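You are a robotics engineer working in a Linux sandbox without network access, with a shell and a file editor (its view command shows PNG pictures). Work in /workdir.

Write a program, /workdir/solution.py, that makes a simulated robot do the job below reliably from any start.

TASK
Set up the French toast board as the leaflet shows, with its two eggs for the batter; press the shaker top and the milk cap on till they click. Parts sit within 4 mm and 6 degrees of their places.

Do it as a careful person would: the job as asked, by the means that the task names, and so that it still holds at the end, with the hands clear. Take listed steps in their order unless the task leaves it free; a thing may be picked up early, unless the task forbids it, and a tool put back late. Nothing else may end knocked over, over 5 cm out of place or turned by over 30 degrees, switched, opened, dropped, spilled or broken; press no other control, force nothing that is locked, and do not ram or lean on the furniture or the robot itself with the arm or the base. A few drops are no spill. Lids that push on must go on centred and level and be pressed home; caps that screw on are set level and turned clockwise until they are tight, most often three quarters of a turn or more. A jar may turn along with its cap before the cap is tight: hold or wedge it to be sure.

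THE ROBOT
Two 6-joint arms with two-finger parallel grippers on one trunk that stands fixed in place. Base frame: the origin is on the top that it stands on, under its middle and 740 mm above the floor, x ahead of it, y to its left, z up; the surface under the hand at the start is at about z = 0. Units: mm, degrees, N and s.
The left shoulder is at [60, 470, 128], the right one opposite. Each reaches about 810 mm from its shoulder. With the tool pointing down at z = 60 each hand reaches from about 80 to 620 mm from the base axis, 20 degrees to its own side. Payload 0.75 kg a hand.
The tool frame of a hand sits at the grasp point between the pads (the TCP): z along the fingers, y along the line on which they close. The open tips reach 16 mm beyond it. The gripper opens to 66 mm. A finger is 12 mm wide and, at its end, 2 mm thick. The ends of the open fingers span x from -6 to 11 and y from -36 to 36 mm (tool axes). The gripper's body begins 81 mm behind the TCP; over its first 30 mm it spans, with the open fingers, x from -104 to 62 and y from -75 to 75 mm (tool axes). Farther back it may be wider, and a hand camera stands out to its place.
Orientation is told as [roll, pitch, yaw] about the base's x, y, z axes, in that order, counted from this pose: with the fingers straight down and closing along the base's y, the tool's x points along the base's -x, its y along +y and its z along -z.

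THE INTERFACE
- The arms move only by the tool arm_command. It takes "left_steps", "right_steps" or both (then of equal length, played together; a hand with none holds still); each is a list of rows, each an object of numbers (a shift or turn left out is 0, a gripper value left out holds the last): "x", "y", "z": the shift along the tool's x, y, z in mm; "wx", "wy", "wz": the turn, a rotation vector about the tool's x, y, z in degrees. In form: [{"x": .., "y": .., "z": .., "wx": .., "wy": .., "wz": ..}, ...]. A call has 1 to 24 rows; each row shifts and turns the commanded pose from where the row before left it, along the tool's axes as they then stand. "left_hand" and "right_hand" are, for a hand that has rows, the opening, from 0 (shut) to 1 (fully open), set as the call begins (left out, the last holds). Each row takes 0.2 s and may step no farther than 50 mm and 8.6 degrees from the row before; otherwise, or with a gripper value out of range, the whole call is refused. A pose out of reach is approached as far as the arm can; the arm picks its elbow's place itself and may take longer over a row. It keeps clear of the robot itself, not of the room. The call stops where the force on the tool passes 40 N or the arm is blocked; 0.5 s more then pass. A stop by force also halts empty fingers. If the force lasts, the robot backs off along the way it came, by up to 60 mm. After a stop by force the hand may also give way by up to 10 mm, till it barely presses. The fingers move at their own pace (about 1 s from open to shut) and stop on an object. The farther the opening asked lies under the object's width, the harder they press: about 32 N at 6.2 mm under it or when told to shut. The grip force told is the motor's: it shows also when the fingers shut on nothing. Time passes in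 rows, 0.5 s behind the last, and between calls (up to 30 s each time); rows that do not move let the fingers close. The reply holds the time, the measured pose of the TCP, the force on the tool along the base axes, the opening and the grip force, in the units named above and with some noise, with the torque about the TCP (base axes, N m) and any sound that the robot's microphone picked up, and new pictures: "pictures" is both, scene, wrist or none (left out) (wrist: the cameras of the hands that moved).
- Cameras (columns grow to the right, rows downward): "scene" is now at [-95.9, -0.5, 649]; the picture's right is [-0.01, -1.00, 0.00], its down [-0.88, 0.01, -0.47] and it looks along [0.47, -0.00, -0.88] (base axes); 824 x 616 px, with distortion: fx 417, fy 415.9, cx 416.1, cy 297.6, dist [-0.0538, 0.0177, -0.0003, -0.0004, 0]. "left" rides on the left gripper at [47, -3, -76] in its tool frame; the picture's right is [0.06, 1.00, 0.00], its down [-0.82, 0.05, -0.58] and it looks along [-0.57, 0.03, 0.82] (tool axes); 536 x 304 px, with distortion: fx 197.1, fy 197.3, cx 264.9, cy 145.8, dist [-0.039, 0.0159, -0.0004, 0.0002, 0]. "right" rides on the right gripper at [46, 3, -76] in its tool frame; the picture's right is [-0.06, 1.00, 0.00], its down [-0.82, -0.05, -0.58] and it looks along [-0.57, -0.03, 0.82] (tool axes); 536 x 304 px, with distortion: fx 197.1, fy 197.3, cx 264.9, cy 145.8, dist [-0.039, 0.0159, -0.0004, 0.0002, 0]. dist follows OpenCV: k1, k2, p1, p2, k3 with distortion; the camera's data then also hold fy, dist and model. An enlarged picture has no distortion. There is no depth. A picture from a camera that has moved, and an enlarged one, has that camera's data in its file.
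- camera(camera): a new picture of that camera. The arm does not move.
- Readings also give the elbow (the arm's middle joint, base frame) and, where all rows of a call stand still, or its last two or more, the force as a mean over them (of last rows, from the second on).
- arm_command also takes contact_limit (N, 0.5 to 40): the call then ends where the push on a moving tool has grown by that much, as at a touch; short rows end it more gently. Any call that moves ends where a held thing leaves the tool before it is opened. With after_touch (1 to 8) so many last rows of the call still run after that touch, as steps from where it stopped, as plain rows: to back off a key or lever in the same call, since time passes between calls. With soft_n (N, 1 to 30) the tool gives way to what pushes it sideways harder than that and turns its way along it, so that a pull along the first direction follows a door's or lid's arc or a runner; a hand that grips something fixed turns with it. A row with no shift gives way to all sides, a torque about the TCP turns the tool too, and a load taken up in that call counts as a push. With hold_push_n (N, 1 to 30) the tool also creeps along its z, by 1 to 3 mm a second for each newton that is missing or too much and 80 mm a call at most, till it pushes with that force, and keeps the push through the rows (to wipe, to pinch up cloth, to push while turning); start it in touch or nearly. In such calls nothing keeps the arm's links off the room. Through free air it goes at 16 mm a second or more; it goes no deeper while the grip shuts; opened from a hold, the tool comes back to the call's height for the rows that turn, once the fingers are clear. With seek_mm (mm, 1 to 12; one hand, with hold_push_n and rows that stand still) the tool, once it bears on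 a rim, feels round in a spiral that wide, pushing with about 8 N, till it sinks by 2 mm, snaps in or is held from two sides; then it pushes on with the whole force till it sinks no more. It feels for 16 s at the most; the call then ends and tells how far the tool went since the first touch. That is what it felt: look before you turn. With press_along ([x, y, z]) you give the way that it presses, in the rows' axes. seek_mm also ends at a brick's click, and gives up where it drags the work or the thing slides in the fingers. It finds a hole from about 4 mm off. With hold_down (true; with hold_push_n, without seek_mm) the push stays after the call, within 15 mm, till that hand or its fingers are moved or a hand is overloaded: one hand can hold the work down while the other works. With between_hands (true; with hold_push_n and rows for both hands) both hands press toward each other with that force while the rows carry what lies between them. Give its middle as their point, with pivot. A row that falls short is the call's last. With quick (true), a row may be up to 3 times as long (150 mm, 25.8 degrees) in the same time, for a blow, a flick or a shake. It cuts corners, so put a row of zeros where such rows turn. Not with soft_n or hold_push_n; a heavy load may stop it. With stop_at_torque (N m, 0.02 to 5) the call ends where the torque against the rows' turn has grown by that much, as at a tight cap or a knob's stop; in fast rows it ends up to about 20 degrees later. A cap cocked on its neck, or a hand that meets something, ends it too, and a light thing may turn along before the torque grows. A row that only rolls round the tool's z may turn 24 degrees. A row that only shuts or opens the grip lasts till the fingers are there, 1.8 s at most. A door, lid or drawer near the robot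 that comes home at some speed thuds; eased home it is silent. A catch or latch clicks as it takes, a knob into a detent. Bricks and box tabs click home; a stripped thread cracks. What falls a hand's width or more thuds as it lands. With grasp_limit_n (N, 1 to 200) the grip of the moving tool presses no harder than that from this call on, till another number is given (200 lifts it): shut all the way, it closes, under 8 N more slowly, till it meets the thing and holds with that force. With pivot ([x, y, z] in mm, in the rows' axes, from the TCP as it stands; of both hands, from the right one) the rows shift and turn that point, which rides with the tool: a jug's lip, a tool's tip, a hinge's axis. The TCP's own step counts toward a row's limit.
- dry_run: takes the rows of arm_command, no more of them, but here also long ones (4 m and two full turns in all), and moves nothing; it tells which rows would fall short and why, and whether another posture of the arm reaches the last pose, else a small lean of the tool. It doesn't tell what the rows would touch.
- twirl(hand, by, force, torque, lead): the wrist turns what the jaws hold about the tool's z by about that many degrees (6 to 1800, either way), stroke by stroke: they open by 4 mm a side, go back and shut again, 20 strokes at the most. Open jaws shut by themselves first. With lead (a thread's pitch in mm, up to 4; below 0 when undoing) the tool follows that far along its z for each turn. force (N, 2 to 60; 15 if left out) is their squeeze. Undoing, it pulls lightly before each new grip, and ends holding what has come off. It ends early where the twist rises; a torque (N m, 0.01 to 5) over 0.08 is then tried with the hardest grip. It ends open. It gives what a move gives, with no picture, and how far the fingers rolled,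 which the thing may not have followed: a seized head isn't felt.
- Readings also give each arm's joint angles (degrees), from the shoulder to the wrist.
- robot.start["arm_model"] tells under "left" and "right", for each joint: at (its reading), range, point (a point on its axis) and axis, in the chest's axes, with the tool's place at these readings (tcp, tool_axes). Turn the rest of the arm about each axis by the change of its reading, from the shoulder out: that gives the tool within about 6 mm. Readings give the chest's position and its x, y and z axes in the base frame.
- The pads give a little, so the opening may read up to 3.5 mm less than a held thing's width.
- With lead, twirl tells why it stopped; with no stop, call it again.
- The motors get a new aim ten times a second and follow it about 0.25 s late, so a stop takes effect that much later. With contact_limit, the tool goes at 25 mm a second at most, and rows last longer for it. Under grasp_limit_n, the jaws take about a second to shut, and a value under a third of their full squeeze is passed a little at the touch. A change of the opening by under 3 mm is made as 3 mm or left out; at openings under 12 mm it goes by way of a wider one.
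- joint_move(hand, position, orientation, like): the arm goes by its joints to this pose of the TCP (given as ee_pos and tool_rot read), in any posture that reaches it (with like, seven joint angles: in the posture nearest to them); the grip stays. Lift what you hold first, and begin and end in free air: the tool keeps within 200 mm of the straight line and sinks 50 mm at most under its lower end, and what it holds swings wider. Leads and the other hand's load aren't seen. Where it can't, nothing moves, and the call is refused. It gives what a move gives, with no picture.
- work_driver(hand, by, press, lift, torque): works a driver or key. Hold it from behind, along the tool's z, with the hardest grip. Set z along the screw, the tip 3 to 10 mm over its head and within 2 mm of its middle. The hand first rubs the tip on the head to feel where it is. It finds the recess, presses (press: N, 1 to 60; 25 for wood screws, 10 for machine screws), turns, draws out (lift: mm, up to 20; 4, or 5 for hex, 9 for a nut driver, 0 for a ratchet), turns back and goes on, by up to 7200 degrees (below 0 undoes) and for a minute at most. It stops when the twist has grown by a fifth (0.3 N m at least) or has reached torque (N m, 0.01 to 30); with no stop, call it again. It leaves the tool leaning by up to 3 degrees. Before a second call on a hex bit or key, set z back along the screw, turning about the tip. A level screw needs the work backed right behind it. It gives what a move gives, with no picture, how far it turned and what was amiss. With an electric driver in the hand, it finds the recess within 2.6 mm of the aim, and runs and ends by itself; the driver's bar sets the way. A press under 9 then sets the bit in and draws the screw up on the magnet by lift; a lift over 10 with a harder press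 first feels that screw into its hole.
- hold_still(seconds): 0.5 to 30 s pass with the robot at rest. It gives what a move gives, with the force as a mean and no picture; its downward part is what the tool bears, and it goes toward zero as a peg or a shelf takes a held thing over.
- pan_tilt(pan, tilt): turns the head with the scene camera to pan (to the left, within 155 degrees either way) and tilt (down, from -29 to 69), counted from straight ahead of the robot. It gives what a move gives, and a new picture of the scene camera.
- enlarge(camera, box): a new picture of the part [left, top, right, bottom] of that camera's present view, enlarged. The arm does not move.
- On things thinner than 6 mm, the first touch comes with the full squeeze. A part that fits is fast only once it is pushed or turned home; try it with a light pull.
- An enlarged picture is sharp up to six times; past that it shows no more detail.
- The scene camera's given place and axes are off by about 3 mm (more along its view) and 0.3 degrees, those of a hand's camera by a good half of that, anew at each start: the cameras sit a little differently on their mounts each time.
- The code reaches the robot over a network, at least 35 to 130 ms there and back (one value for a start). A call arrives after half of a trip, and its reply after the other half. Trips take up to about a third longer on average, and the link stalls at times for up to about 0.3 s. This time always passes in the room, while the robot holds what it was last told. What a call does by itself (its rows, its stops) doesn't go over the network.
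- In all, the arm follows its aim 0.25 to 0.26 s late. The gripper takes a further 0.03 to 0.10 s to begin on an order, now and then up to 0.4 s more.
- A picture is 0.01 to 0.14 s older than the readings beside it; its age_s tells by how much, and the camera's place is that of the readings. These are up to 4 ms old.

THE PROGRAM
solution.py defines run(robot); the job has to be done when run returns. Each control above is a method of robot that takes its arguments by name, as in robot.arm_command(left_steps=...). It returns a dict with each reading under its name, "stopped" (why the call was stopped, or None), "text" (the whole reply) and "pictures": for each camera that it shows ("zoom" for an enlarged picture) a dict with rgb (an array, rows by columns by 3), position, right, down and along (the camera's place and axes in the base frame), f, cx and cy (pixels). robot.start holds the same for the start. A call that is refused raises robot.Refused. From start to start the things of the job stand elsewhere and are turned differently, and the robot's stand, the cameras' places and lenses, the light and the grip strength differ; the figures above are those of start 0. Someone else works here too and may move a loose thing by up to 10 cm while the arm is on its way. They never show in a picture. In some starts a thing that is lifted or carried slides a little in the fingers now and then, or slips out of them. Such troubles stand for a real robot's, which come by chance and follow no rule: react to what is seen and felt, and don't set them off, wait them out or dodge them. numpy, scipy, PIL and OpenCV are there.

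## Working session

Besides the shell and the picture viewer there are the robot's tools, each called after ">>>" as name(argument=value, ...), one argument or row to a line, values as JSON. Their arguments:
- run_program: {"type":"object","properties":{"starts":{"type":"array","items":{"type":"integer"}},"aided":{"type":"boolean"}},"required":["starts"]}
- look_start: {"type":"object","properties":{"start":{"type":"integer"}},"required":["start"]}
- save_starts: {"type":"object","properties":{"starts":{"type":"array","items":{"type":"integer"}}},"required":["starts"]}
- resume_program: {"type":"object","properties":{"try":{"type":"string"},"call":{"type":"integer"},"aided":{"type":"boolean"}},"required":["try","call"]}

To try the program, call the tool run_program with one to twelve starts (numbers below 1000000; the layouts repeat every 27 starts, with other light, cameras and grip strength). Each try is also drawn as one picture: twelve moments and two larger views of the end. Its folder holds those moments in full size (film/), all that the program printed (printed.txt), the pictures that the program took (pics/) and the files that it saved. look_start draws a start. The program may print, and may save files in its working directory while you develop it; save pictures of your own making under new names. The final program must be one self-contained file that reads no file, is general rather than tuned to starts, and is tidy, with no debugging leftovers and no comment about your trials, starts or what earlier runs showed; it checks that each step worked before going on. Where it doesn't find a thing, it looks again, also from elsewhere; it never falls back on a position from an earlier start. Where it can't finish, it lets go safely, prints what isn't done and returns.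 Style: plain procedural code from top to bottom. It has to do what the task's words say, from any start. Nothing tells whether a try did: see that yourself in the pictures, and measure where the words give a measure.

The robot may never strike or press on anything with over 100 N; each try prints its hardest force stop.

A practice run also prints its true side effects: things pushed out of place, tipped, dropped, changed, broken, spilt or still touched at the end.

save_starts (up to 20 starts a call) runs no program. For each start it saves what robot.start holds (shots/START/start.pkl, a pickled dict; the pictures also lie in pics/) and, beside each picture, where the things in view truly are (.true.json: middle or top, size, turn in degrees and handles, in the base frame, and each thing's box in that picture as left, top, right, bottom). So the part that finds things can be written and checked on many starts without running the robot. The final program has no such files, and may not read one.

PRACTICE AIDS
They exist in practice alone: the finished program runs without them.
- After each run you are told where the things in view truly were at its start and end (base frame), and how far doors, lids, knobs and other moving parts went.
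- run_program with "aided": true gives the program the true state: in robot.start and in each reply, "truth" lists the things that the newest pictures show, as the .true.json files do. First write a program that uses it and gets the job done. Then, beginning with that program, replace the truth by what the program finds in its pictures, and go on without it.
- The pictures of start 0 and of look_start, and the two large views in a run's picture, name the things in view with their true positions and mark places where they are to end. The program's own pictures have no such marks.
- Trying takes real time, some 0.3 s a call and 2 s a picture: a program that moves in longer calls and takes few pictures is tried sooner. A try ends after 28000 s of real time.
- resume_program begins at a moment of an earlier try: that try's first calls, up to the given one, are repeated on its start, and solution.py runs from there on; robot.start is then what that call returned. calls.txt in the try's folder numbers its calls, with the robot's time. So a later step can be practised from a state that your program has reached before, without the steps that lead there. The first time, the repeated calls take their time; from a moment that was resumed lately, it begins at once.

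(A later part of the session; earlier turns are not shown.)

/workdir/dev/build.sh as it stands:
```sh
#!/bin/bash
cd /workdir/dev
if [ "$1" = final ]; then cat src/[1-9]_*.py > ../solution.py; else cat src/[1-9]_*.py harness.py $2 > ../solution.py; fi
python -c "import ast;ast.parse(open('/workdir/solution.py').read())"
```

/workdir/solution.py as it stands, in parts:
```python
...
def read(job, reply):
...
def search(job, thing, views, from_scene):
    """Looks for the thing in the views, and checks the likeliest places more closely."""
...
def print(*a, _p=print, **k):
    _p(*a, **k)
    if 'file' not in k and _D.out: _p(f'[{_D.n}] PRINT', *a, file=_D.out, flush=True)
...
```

```bash
cd /workdir/dev; grep -B7 -A3 "out of reach" ../runs/033_start175/debug.txt | sed 's/  */ /g' | cut -c1-160 | head -24; ./build.sh final; wc -l ../solution.py; python - <<'E'
import ast,re,collections
src=open('/workdir/solution.py').read(); tree=ast.parse(src)
names=collections.Counter(n.id for n in ast.walk(tree) if isinstance(n,ast.Name) and isinstance(n.ctx,ast.Load))
defs=[n.name for n in tree.body if isinstance(n,(ast.FunctionDef,ast.ClassDef))]+[x.id for n in tree.body if isinstance(n,ast.Assign) for t in n.targets for x in ast.walk(t) if isinstance(x,ast.Name)]
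print('unused',[d for d in defs if not names[d]])
for f in ast.walk(tree):
    if isinstance(f,ast.FunctionDef):
        loads={n.id for n in ast.walk(f) if isinstance(n,ast.Name) and isinstance(n.ctx,ast.Load)}
        st={n.id for n in ast.walk(f) if isinstance(n,ast.Name) and isinstance(n.ctx,ast.Store)}|{a.arg for a in f.args.args}
        if st-loads-{'_'}: print(f.name,st-loads-{'_'})
print([l for l in src.splitlines() if re.search(r'open\(|pickle|truth|dbg|start \d|trial run|TODO',l)])
E
grep -n "#" ../solution.py | cut -c1-150
```

```text
[695] go 2 miss [-0.3 0.3 0.1 0. -0.3 -0.1] z 68.1 F [ 1.2 -1.3 2.5]
[697] cal left share 1.00 n 87 d [-0.1 0. -0. 0. 0. 0. ] off [-1. -0.1 0.4 2.8 -2.1 2.3]
[697] fit spot fork 1 share 0.90/0.87 n 104 d [ 0. -0.1 0. -0. -0. -0. ] [239. 548. 18.4] yaw 0.1 tilt 89.9 | e-t [-3.5 2. 0.5] yaw 179.0 tilt 90 z 9.0
[698] go 11 miss [ 2.6 -1.4 1.1 -0.4 -0.5 0.5] z 30.0 F [ 1.5 -5.5 2.9]
[700] cal left share 1.00 n 83 d [ 0.2 -0.1 0. -0. -0. 0. ] off [-1. -0.1 0.4 2.8 -2. 2.3]
[700] fit spot fork 1 share 0.79/0.79 n 124 d [ 0.1 0.2 -0.6 -0. -0. -0.1] [239.2 548.2 17.7] yaw 0.1 tilt 89.9 | e-t [-3.5 2.2 -0.2] yaw 179.0 tilt 90 z 9.0
[701] go 2 miss [ 2. -4.2 2.4 -0.7 -0.7 0.1] z 27.8 F [ 2.5 -9. 5.2]
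[702] PRINT Setback: the left arm was stopped: out of reach
[703] fingers (36.6,) gap 37.1 force 0.0
[704] go 6 miss [-2.8 5.8 -1.4 1.3 1.1 -0.2] z 65.4 F [ 0.5 1.1 -1.3]
[705] go 4 miss [-1.4 0.3 -1.2 0.3 -0.1 -0.2] z 85.7 F [-0.4 0.6 -2.8]
1598 ../solution.py
unused []
[]
21:# Geometry
101:# Shapes, each in its own frame with z up from its foot
194:# Matching shapes to pictures. A body is a pair of a shape and its pose.
372:# The kinds of things, and the ways a hand can hold them
376:# Bounds on log(red / green), log(blue / green) and log(green), less those of the table
501:# The arms. Joints are waist, shoulder, elbow, forearm roll, wrist pitch and wrist roll.
505:STIFFNESS = np.array([43, 265, 227, 10, 37, 10]) * 1000.0  # N mm per radian
506:# Spread of the joints' offsets, the arm's stand and the camera's mount, and its growth per look
664:# Finding things. A thing whose place isn't known has the pose None.
667:# How far a thing's tilt is in doubt, once it is measured and after it may have fallen
858:    if sort.form is FORK and thing.lean == ANY_LEAN:  # its head may mirror anything and lie at either end
938:# Keeping clear. The room is a map of heights, and hands come and go from above.
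944:# The arms stay out of the room behind the board, where the leaflet leans, and beside the right arm
1230:# Looking with the hands
1339:# Moving things
1507:# The job
1509:# The leaflet's steps: the part, what it sits on, its place there, and how deep it goes in
```

```bash
cd /workdir; wc -l solution.py; ls dev dev/src; ls runs | tail -5; cat dev/build.sh
```

```text
1598 solution.py
dev:
__pycache__
a.jpg
a.png
addtray.py
b.png
base.py
build.sh
bundle.pkl
bundle.py
bundle0.pkl
cols.py
diag.py
drop.txt
e.py
ed.py
errmodel.py
final.py
fitboard.py
fric.pkl
fric.py
grip0.py
harness.py
jointlog.py
jumps.py
models.py
moved.py
p0.txt
p1.txt
part.sh
parts0.py
parts1.py
plot.py
probe_dry.py
rect.py
replay.py
restore.py
resume.txt
resume_extra.txt
scat.py
sheet.py
sheet0.png
sheet1.png
sheet2.png
show_b.py
src
src_v1
src_v2
src_v3
src_v4
sum.sh
t.py
t2.py
testfall.py
testfind.py
testfork.py
testplan.py
testsurvey.py
vis.py
wrist.pkl
wristfit.py
x_drop.py
x_servo.py

dev/src:
1_geometry.py
2_shapes.py
3_vision.py
4_kinds.py
5_arms.py
6_look.py
7_plan.py
8_act.py
033_start172
033_start173
033_start174
033_start175
033_start176
#!/bin/bash
cd /workdir/dev
if [ "$1" = final ]; then cat src/[1-9]_*.py > ../solution.py; else cat src/[1-9]_*.py harness.py $2 > ../solution.py; fi
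python -c "import ast;ast.parse(open('/workdir/solution.py').read())"
```

>>> run_program(
  starts=[200,201,202,203,204,205,206,207,208,209,210,211],
  aided=false,
)

```text
start 200: the program ran to its end; ended at 785 s after 671 calls; force stops 0; side effects: none; picture: runs/034_start200/film.png
truly, at the start (base frame, mm): station board middle [321.0, 3.0, 36.0], turned -90.0 degrees; dipping tub middle [428.0, 363.0, 42.0], turned -92.0 degrees; dipping tub middle [417.0, -383.0, 42.0], turned -96.0 degrees; white egg middle [316.0, 413.0, 32.0], turned -92.0 degrees; white egg middle [313.0, 323.0, 32.0], turned -92.0 degrees; small milk bottle middle [308.0, -302.0, 59.0], turned -96.0 degrees; square cinnamon shaker middle [300.0, -376.0, 44.0], turned -96.0 degrees; vanilla bottle middle [292.0, -444.0, 49.0], turned -96.0 degrees; beating fork middle [236.0, 371.0, 18.0], turned 178.0 degrees; milk bottle cap middle [93.0, -296.0, 6.0], turned -48.0 degrees; shaker top middle [229.0, -380.0, 12.0], turned -160.0 degrees; milk and spice tray middle [330.0, -373.0, 6.0], turned -96.0 degrees; french toast board leaflet middle [580.0, -10.0, 133.0], turned -90.0 degrees; egg tray middle [340.0, 367.0, 8.0], turned -92.0 degrees
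truly, at the end (base frame, mm): station board middle [321.0, 3.0, 36.0], turned -90.0 degrees; dipping tub middle [366.0, 98.0, 54.0], turned -93.0 degrees; dipping tub middle [366.0, -92.0, 54.0], turned -90.0 degrees; white egg middle [254.0, 103.0, 44.0], turned -136.0 degrees; white egg middle [254.0, 168.0, 44.0], turned -122.0 degrees; small milk bottle middle [253.0, 25.0, 71.0], turned -91.0 degrees; square cinnamon shaker middle [254.0, -51.0, 56.0], turned -90.0 degrees; vanilla bottle middle [253.0, -115.0, 61.0], turned -90.0 degrees; beating fork middle [253.0, -168.0, 118.0], turned -90.0 degrees; milk bottle cap middle [253.0, 25.0, 123.0], turned -121.0 degrees; shaker top middle [254.0, -51.0, 91.0], turned -117.0 degrees; yellow napkin middle [86.0, 749.0, 24.0], its own corners [[53.0, 779.0, 1.0], [74.0, 631.0, 5.0], [115.0, 775.0, 59.0], [94.0, 873.0, -11.0]], 22% lying open; milk and spice tray middle [330.0, -373.0, 6.0], turned -96.0 degrees; egg tray middle [340.0, 367.0, 8.0], turned -92.0 degrees
The board is set up.

start 201: the program ran to its end; ended at 823 s after 683 calls; force stops 0; side effects: none; picture: runs/034_start201/film.png
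truly, at the start (base frame, mm): station board middle [288.0, 56.0, 36.0], turned -155.0 degrees; dipping tub middle [431.0, 408.0, 42.0], turned -98.0 degrees; dipping tub middle [484.0, -306.0, 42.0], turned -84.0 degrees; white egg middle [326.0, 468.0, 32.0], turned -98.0 degrees; white egg middle [313.0, 379.0, 32.0], turned -98.0 degrees; small milk bottle middle [359.0, -251.0, 59.0], turned -84.0 degrees; square cinnamon shaker middle [367.0, -324.0, 44.0], turned -84.0 degrees; vanilla bottle middle [375.0, -392.0, 49.0], turned -84.0 degrees; beating fork middle [241.0, 435.0, 18.0], turned 172.0 degrees; milk bottle cap middle [91.0, -309.0, 6.0], turned -87.0 degrees; shaker top middle [119.0, -224.0, 8.0], turned -6.0 degrees; milk and spice tray middle [396.0, -315.0, 6.0], turned -84.0 degrees; french toast board leaflet middle [632.0, 81.0, 133.0], turned -89.0 degrees; egg tray middle [344.0, 420.0, 8.0], turned -98.0 degrees
truly, at the end (base frame, mm): station board middle [288.0, 56.0, 36.0], turned -155.0 degrees; dipping tub middle [393.0, 54.0, 54.0], turned -156.0 degrees; dipping tub middle [220.0, -24.0, 54.0], turned 25.0 degrees; white egg middle [410.0, 186.0, 44.0], turned -147.0 degrees; white egg middle [351.0, 160.0, 44.0], turned -133.0 degrees; small milk bottle middle [279.0, 126.0, 71.0], turned 25.0 degrees; square cinnamon shaker middle [210.0, 95.0, 56.0], turned -65.0 degrees; vanilla bottle middle [152.0, 67.0, 61.0], turned 25.0 degrees; beating fork middle [103.0, 47.0, 118.0], turned 25.0 degrees; milk bottle cap middle [279.0, 126.0, 123.0], turned 163.0 degrees; shaker top middle [210.0, 95.0, 91.0], turned -72.0 degrees; egg tray middle [344.0, 420.0, 8.0], turned -98.0 degrees; milk and spice tray middle [396.0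, -315.0, 6.0], turned -84.0 degrees
The board is set up.

start 202: the program ran to its end; ended at 769 s after 700 calls; force stops 0; side effects: none; picture: runs/034_start202/film.png
truly, at the start (base frame, mm): station board middle [368.0, 95.0, 36.0], turned -91.0 degrees; dipping tub middle [434.0, 456.0, 42.0], turned -91.0 degrees; dipping tub middle [478.0, -271.0, 42.0], turned -84.0 degrees; white egg middle [322.0, 503.0, 32.0], turned -91.0 degrees; white egg middle [321.0, 413.0, 32.0], turned -91.0 degrees; small milk bottle middle [353.0, -216.0, 59.0], turned -84.0 degrees; square cinnamon shaker middle [361.0, -290.0, 44.0], turned -84.0 degrees; vanilla bottle middle [368.0, -357.0, 49.0], turned -84.0 degrees; beating fork middle [242.0, 458.0, 18.0], turned 179.0 degrees; milk bottle cap middle [251.0, -214.0, 10.0], turned -40.0 degrees; shaker top middle [181.0, -324.0, 8.0], turned -20.0 degrees; milk and spice tray middle [390.0, -281.0, 6.0], turned -84.0 degrees; french toast board leaflet middle [634.0, 75.0, 133.0], turned -90.0 degrees; egg tray middle [346.0, 457.0, 8.0], turned -91.0 degrees
truly, at the end (base frame, mm): station board middle [368.0, 95.0, 36.0], turned -91.0 degrees; dipping tub middle [416.0, 189.0, 54.0], turned -91.0 degrees; dipping tub middle [412.0, 0.0, 54.0], turned -89.0 degrees; white egg middle [303.0, 195.0, 44.0], turned -152.0 degrees; white egg middle [303.0, 262.0, 44.0], turned -122.0 degrees; small milk bottle middle [301.0, 118.0, 71.0], turned -92.0 degrees; square cinnamon shaker middle [300.0, 43.0, 56.0], turned -91.0 degrees; vanilla bottle middle [298.0, -21.0, 61.0], turned -91.0 degrees; beating fork middle [298.0, -75.0, 118.0], turned -91.0 degrees; milk bottle cap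 middle [301.0, 118.0, 123.0], turned 47.0 degrees; shaker top middle [300.0, 43.0, 91.0], turned 67.0 degrees; egg tray middle [346.0, 457.0, 8.0], turned -91.0 degrees; yellow napkin middle [136.0, 849.0, 24.0], its own corners [[103.0, 879.0, 1.0], [124.0, 731.0, 5.0], [165.0, 875.0, 59.0], [144.0, 973.0, -11.0]], 22% lying open; milk and spice tray middle [390.0, -281.0, 6.0], turned -84.0 degrees
Setback: the cap is not where it was
The board is set up.

start 203: the program ran to its end; ended at 817 s after 688 calls; force stops 0; side effects: none; picture: runs/034_start203/film.png
truly, at the start (base frame, mm): station board middle [369.0, -15.0, 36.0], turned -92.0 degrees; dipping tub middle [454.0, 367.0, 42.0], turned -83.0 degrees; dipping tub middle [467.0, -361.0, 42.0], turned -87.0 degrees; white egg middle [336.0, 398.0, 32.0], turned -83.0 degrees; white egg middle [347.0, 309.0, 32.0], turned -83.0 degrees; small milk bottle middle [345.0, -300.0, 59.0], turned -87.0 degrees; square cinnamon shaker middle [350.0, -374.0, 44.0], turned -87.0 degrees; vanilla bottle middle [354.0, -442.0, 49.0], turned -87.0 degrees; beating fork middle [263.0, 344.0, 18.0], turned -173.0 degrees; milk bottle cap middle [87.0, -289.0, 6.0], turned -92.0 degrees; shaker top middle [284.0, -397.0, 12.0], turned 80.0 degrees; milk and spice tray middle [379.0, -366.0, 6.0], turned -87.0 degrees; french toast board leaflet middle [633.0, -22.0, 133.0], turned -90.0 degrees; egg tray middle [366.0, 357.0, 8.0], turned -83.0 degrees
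truly, at the end (base frame, mm): station board middle [369.0, -15.0, 36.0], turned -92.0 degrees; dipping tub middle [418.0, 78.0, 54.0], turned -91.0 degrees; dipping tub middle [411.0, -111.0, 54.0], turned -92.0 degrees; white egg middle [305.0, 88.0, 44.0], turned -130.0 degrees; white egg middle [307.0, 152.0, 44.0], turned -95.0 degrees; small milk bottle middle [301.0, 9.0, 71.0], turned -91.0 degrees; square cinnamon shaker middle [300.0, -66.0, 56.0], turned -2.0 degrees; vanilla bottle middle [298.0, -131.0, 61.0], turned -92.0 degrees; beating fork middle [294.0, -185.0, 118.0], turned -92.0 degrees; milk bottle cap middle [301.0, 9.0, 123.0], turned 173.0 degrees; shaker top middle [300.0, -66.0, 91.0], turned 94.0 degrees; yellow napkin middle [136.0, 749.0, 24.0], its own corners [[103.0, 779.0, 1.0], [124.0, 631.0, 5.0], [165.0, 775.0, 59.0], [144.0, 873.0, -11.0]], 22% lying open; milk and spice tray middle [379.0, -367.0, 6.0], turned -87.0 degrees; egg tray middle [366.0, 357.0, 8.0], turned -83.0 degrees
truly, parts that move: window handle turns from 0 (shut) to 90 (open) degrees: 0 at the start, 0 to 0 on the way, 0 at the end
The board is set up.

start 204: the program ran to its end; ended at 776 s after 673 calls; force stops 0; side effects: none; picture: runs/034_start204/film.png
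truly, at the start (base frame, mm): station board middle [287.0, -89.0, 36.0], turned -158.0 degrees; dipping tub middle [457.0, 338.0, 42.0], turned -81.0 degrees; dipping tub middle [469.0, -405.0, 42.0], turned -92.0 degrees; white egg middle [338.0, 366.0, 32.0], turned -81.0 degrees; white egg middle [352.0, 277.0, 32.0], turned -81.0 degrees; small milk bottle middle [354.0, -332.0, 59.0], turned -92.0 degrees; square cinnamon shaker middle [351.0, -406.0, 44.0], turned -92.0 degrees; vanilla bottle middle [348.0, -474.0, 49.0], turned -92.0 degrees; beating fork middle [267.0, 309.0, 18.0], turned -171.0 degrees; milk bottle cap middle [186.0, -327.0, 6.0], turned -12.0 degrees; shaker top middle [287.0, -339.0, 12.0], turned -94.0 degrees; milk and spice tray middle [381.0, -401.0, 6.0], turned -92.0 degrees; french toast board leaflet middle [630.0, -60.0, 133.0], turned -90.0 degrees; egg tray middle [370.0, 325.0, 8.0], turned -81.0 degrees
truly, at the end (base frame, mm): station board middle [287.0, -89.0, 36.0], turned -158.0 degrees; dipping tub middle [392.0, -95.0, 54.0], turned -157.0 degrees; dipping tub middle [217.0, -166.0, 54.0], turned 21.0 degrees; white egg middle [355.0, 12.0, 44.0], turned -133.0 degrees; white egg middle [416.0, 36.0, 44.0], turned -89.0 degrees; small milk bottle middle [283.0, -18.0, 71.0], turned 22.0 degrees; square cinnamon shaker middle [212.0, -46.0, 56.0], turned -68.0 degrees; vanilla bottle middle [153.0, -70.0, 61.0], turned 22.0 degrees; beating fork middle [102.0, -89.0, 118.0], turned -158.0 degrees; milk bottle cap middle [283.0, -18.0, 123.0], turned -20.0 degrees; shaker top middle [212.0, -46.0, 91.0], turned -76.0 degrees; yellow napkin middle [136.0, 699.0, 24.0], its own corners [[103.0, 729.0, 1.0],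 [124.0, 581.0, 5.0], [165.0, 725.0, 59.0], [144.0, 823.0, -11.0]], 22% lying open; milk and spice tray middle [381.0, -402.0, 6.0], turned -92.0 degrees; egg tray middle [370.0, 325.0, 8.0], turned -81.0 degrees
The board is set up.

start 205: the program ran to its end; ended at 909 s after 798 calls; force stops 0; side effects: none; picture: runs/034_start205/film.png
truly, at the start (base frame, mm): station board middle [284.0, 84.0, 36.0], turned -15.0 degrees; dipping tub middle [441.0, 453.0, 42.0], turned -99.0 degrees; dipping tub middle [453.0, -245.0, 42.0], turned -90.0 degrees; white egg middle [336.0, 515.0, 32.0], turned -99.0 degrees; white egg middle [322.0, 426.0, 32.0], turned -99.0 degrees; small milk bottle middle [335.0, -177.0, 59.0], turned -90.0 degrees; square cinnamon shaker middle [335.0, -251.0, 44.0], turned -90.0 degrees; vanilla bottle middle [335.0, -319.0, 49.0], turned -90.0 degrees; beating fork middle [251.0, 482.0, 18.0], turned 171.0 degrees; milk bottle cap middle [110.0, -278.0, 6.0], turned -152.0 degrees; shaker top middle [240.0, -171.0, 12.0], turned -165.0 degrees; milk and spice tray middle [365.0, -245.0, 6.0], turned -90.0 degrees; egg tray middle [354.0, 466.0, 8.0], turned -99.0 degrees; french toast board leaflet middle [636.0, 105.0, 133.0], turned -90.0 degrees
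truly, at the end (base frame, mm): station board middle [284.0, 84.0, 36.0], turned -15.0 degrees; dipping tub middle [204.0, 153.0, 54.0], turned 166.0 degrees; dipping tub middle [388.0, 103.0, 54.0], turned 164.0 degrees; white egg middle [107.0, 62.0, 44.0], turned 171.0 degrees; white egg middle [170.0, 46.0, 44.0], turned -143.0 degrees; small milk bottle middle [245.0, 25.0, 71.0], turned -16.0 degrees; square cinnamon shaker middle [318.0, 5.0, 56.0], turned -105.0 degrees; vanilla bottle middle [380.0, -13.0, 61.0], turned -18.0 degrees; beating fork middle [430.0, -27.0, 118.0], turned -15.0 degrees; milk bottle cap middle [245.0, 25.0, 123.0], turned 162.0 degrees; shaker top middle [318.0, 5.0, 91.0], turned -150.0 degrees; egg tray middle [354.0, 466.0, 8.0], turned -99.0 degrees; milk and spice tray middle [365.0, -245.0, 6.0], turned -90.0 degrees
Setback: the right hand has lost its hold
The board is set up.

start 206: the program ran to its end; ended at 774 s after 671 calls; force stops 0; side effects: none; picture: runs/034_start206/film.png
truly, at the start (base frame, mm): station board middle [341.0, -6.0, 36.0], turned -93.0 degrees; dipping tub middle [479.0, 340.0, 42.0], turned -91.0 degrees; dipping tub middle [453.0, -345.0, 42.0], turned -90.0 degrees; white egg middle [367.0, 386.0, 32.0], turned -91.0 degrees; white egg middle [366.0, 296.0, 32.0], turned -91.0 degrees; small milk bottle middle [335.0, -277.0, 59.0], turned -90.0 degrees; square cinnamon shaker middle [335.0, -351.0, 44.0], turned -90.0 degrees; vanilla bottle middle [335.0, -419.0, 49.0], turned -90.0 degrees; beating fork middle [288.0, 342.0, 18.0], turned 179.0 degrees; milk bottle cap middle [170.0, -282.0, 6.0], turned -85.0 degrees; shaker top middle [258.0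, -307.0, 12.0], turned 26.0 degrees; french toast board leaflet middle [630.0, -10.0, 133.0], turned -90.0 degrees; egg tray middle [391.0, 341.0, 8.0], turned -91.0 degrees; milk and spice tray middle [365.0, -345.0, 6.0], turned -90.0 degrees
truly, at the end (base frame, mm): station board middle [341.0, -6.0, 36.0], turned -93.0 degrees; dipping tub middle [391.0, 87.0, 54.0], turned -93.0 degrees; dipping tub middle [382.0, -103.0, 54.0], turned -94.0 degrees; white egg middle [278.0, 98.0, 44.0], turned -139.0 degrees; white egg middle [281.0, 163.0, 44.0], turned -109.0 degrees; small milk bottle middle [274.0, 19.0, 71.0], turned -91.0 degrees; square cinnamon shaker middle [271.0, -56.0, 56.0], turned -93.0 degrees; vanilla bottle middle [268.0, -121.0, 61.0], turned -93.0 degrees; beating fork middle [266.0, -175.0, 118.0], turned -92.0 degrees; milk bottle cap middle [274.0, 19.0, 123.0], turned -42.0 degrees; shaker top middle [271.0, -56.0, 91.0], turned 40.0 degrees; yellow napkin middle [136.0, 749.0, 24.0], its own corners [[103.0, 779.0, 1.0], [124.0, 631.0, 5.0], [165.0, 775.0, 59.0], [144.0, 873.0, -11.0]], 22% lying open; milk and spice tray middle [365.0, -345.0, 6.0], turned -90.0 degrees; egg tray middle [391.0, 341.0, 8.0], turned -91.0 degrees
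The board is set up.

start 207: the program ran to its end; ended at 1038 s after 825 calls; force stops 0; side effects: none; picture: runs/034_start207/film.png
truly, at the start (base frame, mm): station board middle [217.0, 86.0, 36.0], turned 96.0 degrees; dipping tub middle [417.0, 479.0, 42.0], turned -86.0 degrees; dipping tub middle [443.0, -271.0, 42.0], turned -84.0 degrees; white egg middle [301.0, 515.0, 32.0], turned -86.0 degrees; white egg middle [308.0, 426.0, 32.0], turned -86.0 degrees; small milk bottle middle [318.0, -216.0, 59.0], turned -84.0 degrees; square cinnamon shaker middle [326.0, -290.0, 44.0], turned -84.0 degrees; vanilla bottle middle [333.0, -358.0, 49.0], turned -84.0 degrees; beating fork middle [226.0, 464.0, 18.0], turned -176.0 degrees; milk bottle cap middle [134.0, -314.0, 6.0], turned -117.0 degrees; shaker top middle [91.0, -187.0, 8.0], turned -54.0 degrees; french toast board leaflet middle [585.0, 79.0, 133.0], turned -89.0 degrees; milk and spice tray middle [355.0, -281.0, 6.0], turned -84.0 degrees; egg tray middle [329.0, 472.0, 8.0], turned -86.0 degrees
truly, at the end (base frame, mm): station board middle [217.0, 86.0, 36.0], turned 96.0 degrees; dipping tub middle [163.0, 175.0, 54.0], turned -85.0 degrees; dipping tub middle [183.0, -12.0, 54.0], turned -83.0 degrees; white egg middle [302.0, -71.0, 44.0], turned 177.0 degrees; white egg middle [295.0, -5.0, 44.0], turned -116.0 degrees; small milk bottle middle [286.0, 71.0, 71.0], turned -85.0 degrees; square cinnamon shaker middle [279.0, 146.0, 56.0], turned -84.0 degrees; vanilla bottle middle [273.0, 210.0, 61.0], turned -84.0 degrees; beating fork middle [267.0, 265.0, 118.0], turned -84.0 degrees; milk bottle cap middle [286.0, 71.0, 123.0], turned -5.0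 degrees; shaker top middle [279.0, 146.0, 91.0], turned -76.0 degrees; egg tray middle [329.0, 472.0, 8.0], turned -86.0 degrees; milk and spice tray middle [355.0, -281.0, 6.0], turned -84.0 degrees
Setback: the tub is not where it was
Setback: the left hand has lost its hold
The board is set up.

start 208: the program ran to its end; ended at 747 s after 698 calls; force stops 0; side effects: none; picture: runs/034_start208/film.png
truly, at the start (base frame, mm): station board middle [275.0, 78.0, 36.0], turned -90.0 degrees; dipping tub middle [424.0, 435.0, 42.0], turned -99.0 degrees; dipping tub middle [406.0, -256.0, 42.0], turned -89.0 degrees; white egg middle [320.0, 497.0, 32.0], turned -99.0 degrees; white egg middle [305.0, 408.0, 32.0], turned -99.0 degrees; small milk bottle middle [287.0, -191.0, 59.0], turned -89.0 degrees; square cinnamon shaker middle [289.0, -265.0, 44.0], turned -89.0 degrees; vanilla bottle middle [290.0, -333.0, 49.0], turned -89.0 degrees; beating fork middle [235.0, 466.0, 18.0], turned 171.0 degrees; milk bottle cap middle [205.0, -267.0, 10.0], turned -24.0 degrees; shaker top middle [89.0, -162.0, 8.0], turned -4.0 degrees; egg tray middle [337.0, 449.0, 8.0], turned -99.0 degrees; milk and spice tray middle [318.0, -258.0, 6.0], turned -89.0 degrees; french toast board leaflet middle [580.0, 90.0, 133.0], turned -90.0 degrees
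truly, at the end (base frame, mm): station board middle [275.0, 79.0, 36.0], turned -90.0 degrees; dipping tub middle [321.0, 173.0, 54.0], turned -92.0 degrees; dipping tub middle [319.0, -16.0, 54.0], turned -90.0 degrees; white egg middle [208.0, 180.0, 44.0], turned -177.0 degrees; white egg middle [208.0, 244.0, 44.0], turned -144.0 degrees; small milk bottle middle [207.0, 101.0, 71.0], turned -88.0 degrees; square cinnamon shaker middle [207.0, 26.0, 56.0], turned -90.0 degrees; vanilla bottle middle [206.0, -38.0, 61.0], turned -90.0 degrees; beating fork middle [207.0, -93.0, 118.0], turned -90.0 degrees; milk bottle cap middle [207.0, 101.0, 123.0], turned 54.0 degrees; shaker top middle [207.0, 26.0, 91.0], turned -37.0 degrees; egg tray middle [337.0, 449.0, 8.0], turned -99.0 degrees; milk and spice tray middle [318.0, -258.0, 6.0], turned -89.0 degrees
The board is set up.

start 209: the program ran to its end; ended at 1482 s after 832 calls; force stops 0; side effects: none; picture: runs/034_start209/film.png
truly, at the start (base frame, mm): station board middle [310.0, -93.0, 36.0], turned 0.0 degrees; dipping tub middle [473.0, 302.0, 42.0], turned -89.0 degrees; dipping tub middle [494.0, -431.0, 42.0], turned -98.0 degrees; white egg middle [360.0, 346.0, 32.0], turned -89.0 degrees; white egg middle [361.0, 256.0, 32.0], turned -89.0 degrees; small milk bottle middle [386.0, -347.0, 59.0], turned -98.0 degrees; square cinnamon shaker middle [376.0, -421.0, 44.0], turned -98.0 degrees; vanilla bottle middle [367.0, -488.0, 49.0], turned -98.0 degrees; beating fork middle [281.0, 300.0, 18.0], turned -179.0 degrees; milk bottle cap middle [173.0, -332.0, 6.0], turned 2.0 degrees; shaker top middle [79.0, -336.0, 8.0], turned 46.0 degrees; french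 toast board leaflet middle [630.0, -60.0, 133.0], turned -90.0 degrees; egg tray middle [385.0, 301.0, 8.0], turned -89.0 degrees; milk and spice tray middle [406.0, -419.0, 6.0], turned -98.0 degrees
truly, at the end (base frame, mm): station board middle [310.0, -93.0, 36.0], turned 0.0 degrees; dipping tub middle [406.0, -48.0, 54.0], turned 179.0 degrees; dipping tub middle [216.0, -48.0, 54.0], turned 0.0 degrees; white egg middle [144.0, -162.0, 44.0], turned -105.0 degrees; white egg middle [361.0, 256.0, 32.0], turned -89.0 degrees; small milk bottle middle [386.0, -347.0, 59.0], turned -98.0 degrees; square cinnamon shaker middle [376.0, -421.0, 44.0], turned -98.0 degrees; vanilla bottle middle [367.0, -488.0, 49.0], turned -98.0 degrees; beating fork middle [281.0, 300.0, 18.0], turned -179.0 degrees; milk bottle cap middle [173.0, -332.0, 6.0], turned 2.0 degrees; shaker top middle [79.0, -336.0, 8.0], turned 46.0 degrees; yellow napkin middle [136.0, 699.0, 24.0], its own corners [[103.0, 729.0, 1.0], [124.0, 581.0, 5.0], [165.0, 725.0, 59.0], [144.0, 823.0, -11.0]], 22% lying open; milk and spice tray middle [406.0, -419.0, 6.0], turned -98.0 degrees; egg tray middle [385.0, 301.0, 8.0], turned -89.0 degrees
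Setback: there is no way to bring the egg to its place
Setback: there is no way to bring the egg to its place
Setback: there is no way to bring the egg to its place
Setback: there is no way to bring the egg to its place
Setback: there is no way to bring the egg to its place
Setback: there is no way to bring the egg to its place
Setback: there is no way to bring the egg to its place
Setback: there is no way to bring the egg to its place
Setback: there is no way to bring the egg to its place
Setback: there is no way to bring the egg to its place
Setback: there is no way to bring the egg to its place
Setback: there is no way to bring the egg to its place
Not done: egg, milk, cap, shaker, top, vanilla, fork

start 210: the program ran to its end; ended at 769 s after 685 calls; force stops 0; side effects: none; picture: runs/034_start210/film.png
truly, at the start (base frame, mm): station board middle [327.0, -15.0, 36.0], turned -90.0 degrees; dipping tub middle [453.0, 364.0, 42.0], turned -96.0 degrees; dipping tub middle [453.0, -345.0, 42.0], turned -90.0 degrees; white egg middle [346.0, 421.0, 32.0], turned -96.0 degrees; white egg middle [336.0, 332.0, 32.0], turned -96.0 degrees; small milk bottle middle [335.0, -277.0, 59.0], turned -90.0 degrees; square cinnamon shaker middle [335.0, -351.0, 44.0], turned -90.0 degrees; vanilla bottle middle [335.0, -419.0, 49.0], turned -90.0 degrees; beating fork middle [262.0, 385.0, 18.0], turned 174.0 degrees; milk bottle cap middle [139.0, -302.0, 6.0], turned 79.0 degrees; shaker top middle [256.0, -313.0, 12.0], turned -49.0 degrees; milk and spice tray middle [365.0, -345.0, 6.0], turned -90.0 degrees; french toast board leaflet middle [629.0, 10.0, 133.0], turned -91.0 degrees; egg tray middle [366.0, 374.0, 8.0], turned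 -96.0 degrees
truly, at the end (base frame, mm): station board middle [327.0, -15.0, 36.0], turned -90.0 degrees; dipping tub middle [373.0, 79.0, 54.0], turned -91.0 degrees; dipping tub middle [371.0, -110.0, 54.0], turned -91.0 degrees; white egg middle [260.0, 84.0, 44.0], turned -157.0 degrees; white egg middle [260.0, 150.0, 44.0], turned -126.0 degrees; small milk bottle middle [259.0, 7.0, 71.0], turned -89.0 degrees; square cinnamon shaker middle [259.0, -69.0, 56.0], turned -90.0 degrees; vanilla bottle middle [258.0, -133.0, 61.0], turned -90.0 degrees; beating fork middle [257.0, -187.0, 118.0], turned -90.0 degrees; milk bottle cap middle [259.0, 7.0, 123.0], turned 49.0 degrees; shaker top middle [259.0, -69.0, 91.0], turned -20.0 degrees; yellow napkin middle [136.0, 749.0, 24.0], its own corners [[103.0, 779.0, 1.0], [124.0, 631.0, 5.0], [165.0, 775.0, 59.0], [144.0, 873.0, -11.0]], 22% lying open; milk and spice tray middle [365.0, -345.0, 6.0], turned -90.0 degrees; egg tray middle [366.0, 374.0, 8.0], turned -96.0 degrees
The board is set up.

start 211: the program ran to its end; ended at 665 s after 325 calls; force stops 0; side effects: none; picture: runs/034_start211/film.png
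truly, at the start (base frame, mm): station board middle [322.0, -3.0, 36.0], turned -91.0 degrees; dipping tub middle [474.0, 370.0, 42.0], turned -85.0 degrees; dipping tub middle [463.0, -347.0, 42.0], turned -87.0 degrees; white egg middle [358.0, 405.0, 32.0], turned -85.0 degrees; white egg middle [365.0, 315.0, 32.0], turned -85.0 degrees; small milk bottle middle [342.0, -285.0, 59.0], turned -87.0 degrees; square cinnamon shaker middle [345.0, -359.0, 44.0], turned -87.0 degrees; vanilla bottle middle [348.0, -427.0, 49.0], turned -87.0 degrees; beating fork middle [283.0, 353.0, 18.0], turned -175.0 degrees; milk bottle cap middle [126.0, -301.0, 6.0], turned -170.0 degrees; shaker top middle [253.0, -381.0, 12.0], turned 34.0 degrees; milk and spice tray middle [375.0, -351.0, 6.0], turned -87.0 degrees; french toast board leaflet middle [630.0, -10.0, 133.0], turned -90.0 degrees; egg tray middle [387.0, 362.0, 8.0], turned -85.0 degrees
truly, at the end (base frame, mm): station board middle [322.0, -3.0, 36.0], turned -91.0 degrees; dipping tub middle [368.0, 91.0, 54.0], turned -94.0 degrees; dipping tub middle [366.0, -98.0, 54.0], turned -91.0 degrees; white egg middle [358.0, 405.0, 32.0], turned -85.0 degrees; white egg middle [256.0, 161.0, 44.0], turned 4.0 degrees; small milk bottle middle [342.0, -285.0, 59.0], turned -87.0 degrees; square cinnamon shaker middle [345.0, -359.0, 44.0], turned -87.0 degrees; vanilla bottle middle [348.0, -427.0, 49.0], turned -87.0 degrees; beating fork middle [283.0, 353.0, 18.0], turned -175.0 degrees; milk bottle cap middle [126.0, -301.0, 6.0], turned -170.0 degrees; shaker top middle [253.0, -381.0, 12.0], turned 34.0 degrees; yellow napkin middle [136.0, 749.0, 24.0], its own corners [[103.0, 779.0, 1.0], [124.0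, 631.0, 5.0], [165.0, 775.0, 59.0], [144.0, 873.0, -11.0]], 22% lying open; milk and spice tray middle [375.0, -351.0, 6.0], turned -87.0 degrees; egg tray middle [386.0, 362.0, 8.0], turned -85.0 degrees
Setback: there is no way to bring the egg to its place
Setback: there is no way to bring the egg to its place
Setback: there is no way to bring the egg to its place
Setback: there is no way to bring the egg to its place
Setback: there is no way to bring the egg to its place
Setback: there is no way to bring the egg to its place
Setback: there is no way to bring the egg to its place
Setback: there is no way to bring the egg to its place
Setback: there is no way to bring the egg to its place
Setback: there is no way to bring the egg to its place
Not done: egg, egg, milk, cap, shaker, top, vanilla, fork
```

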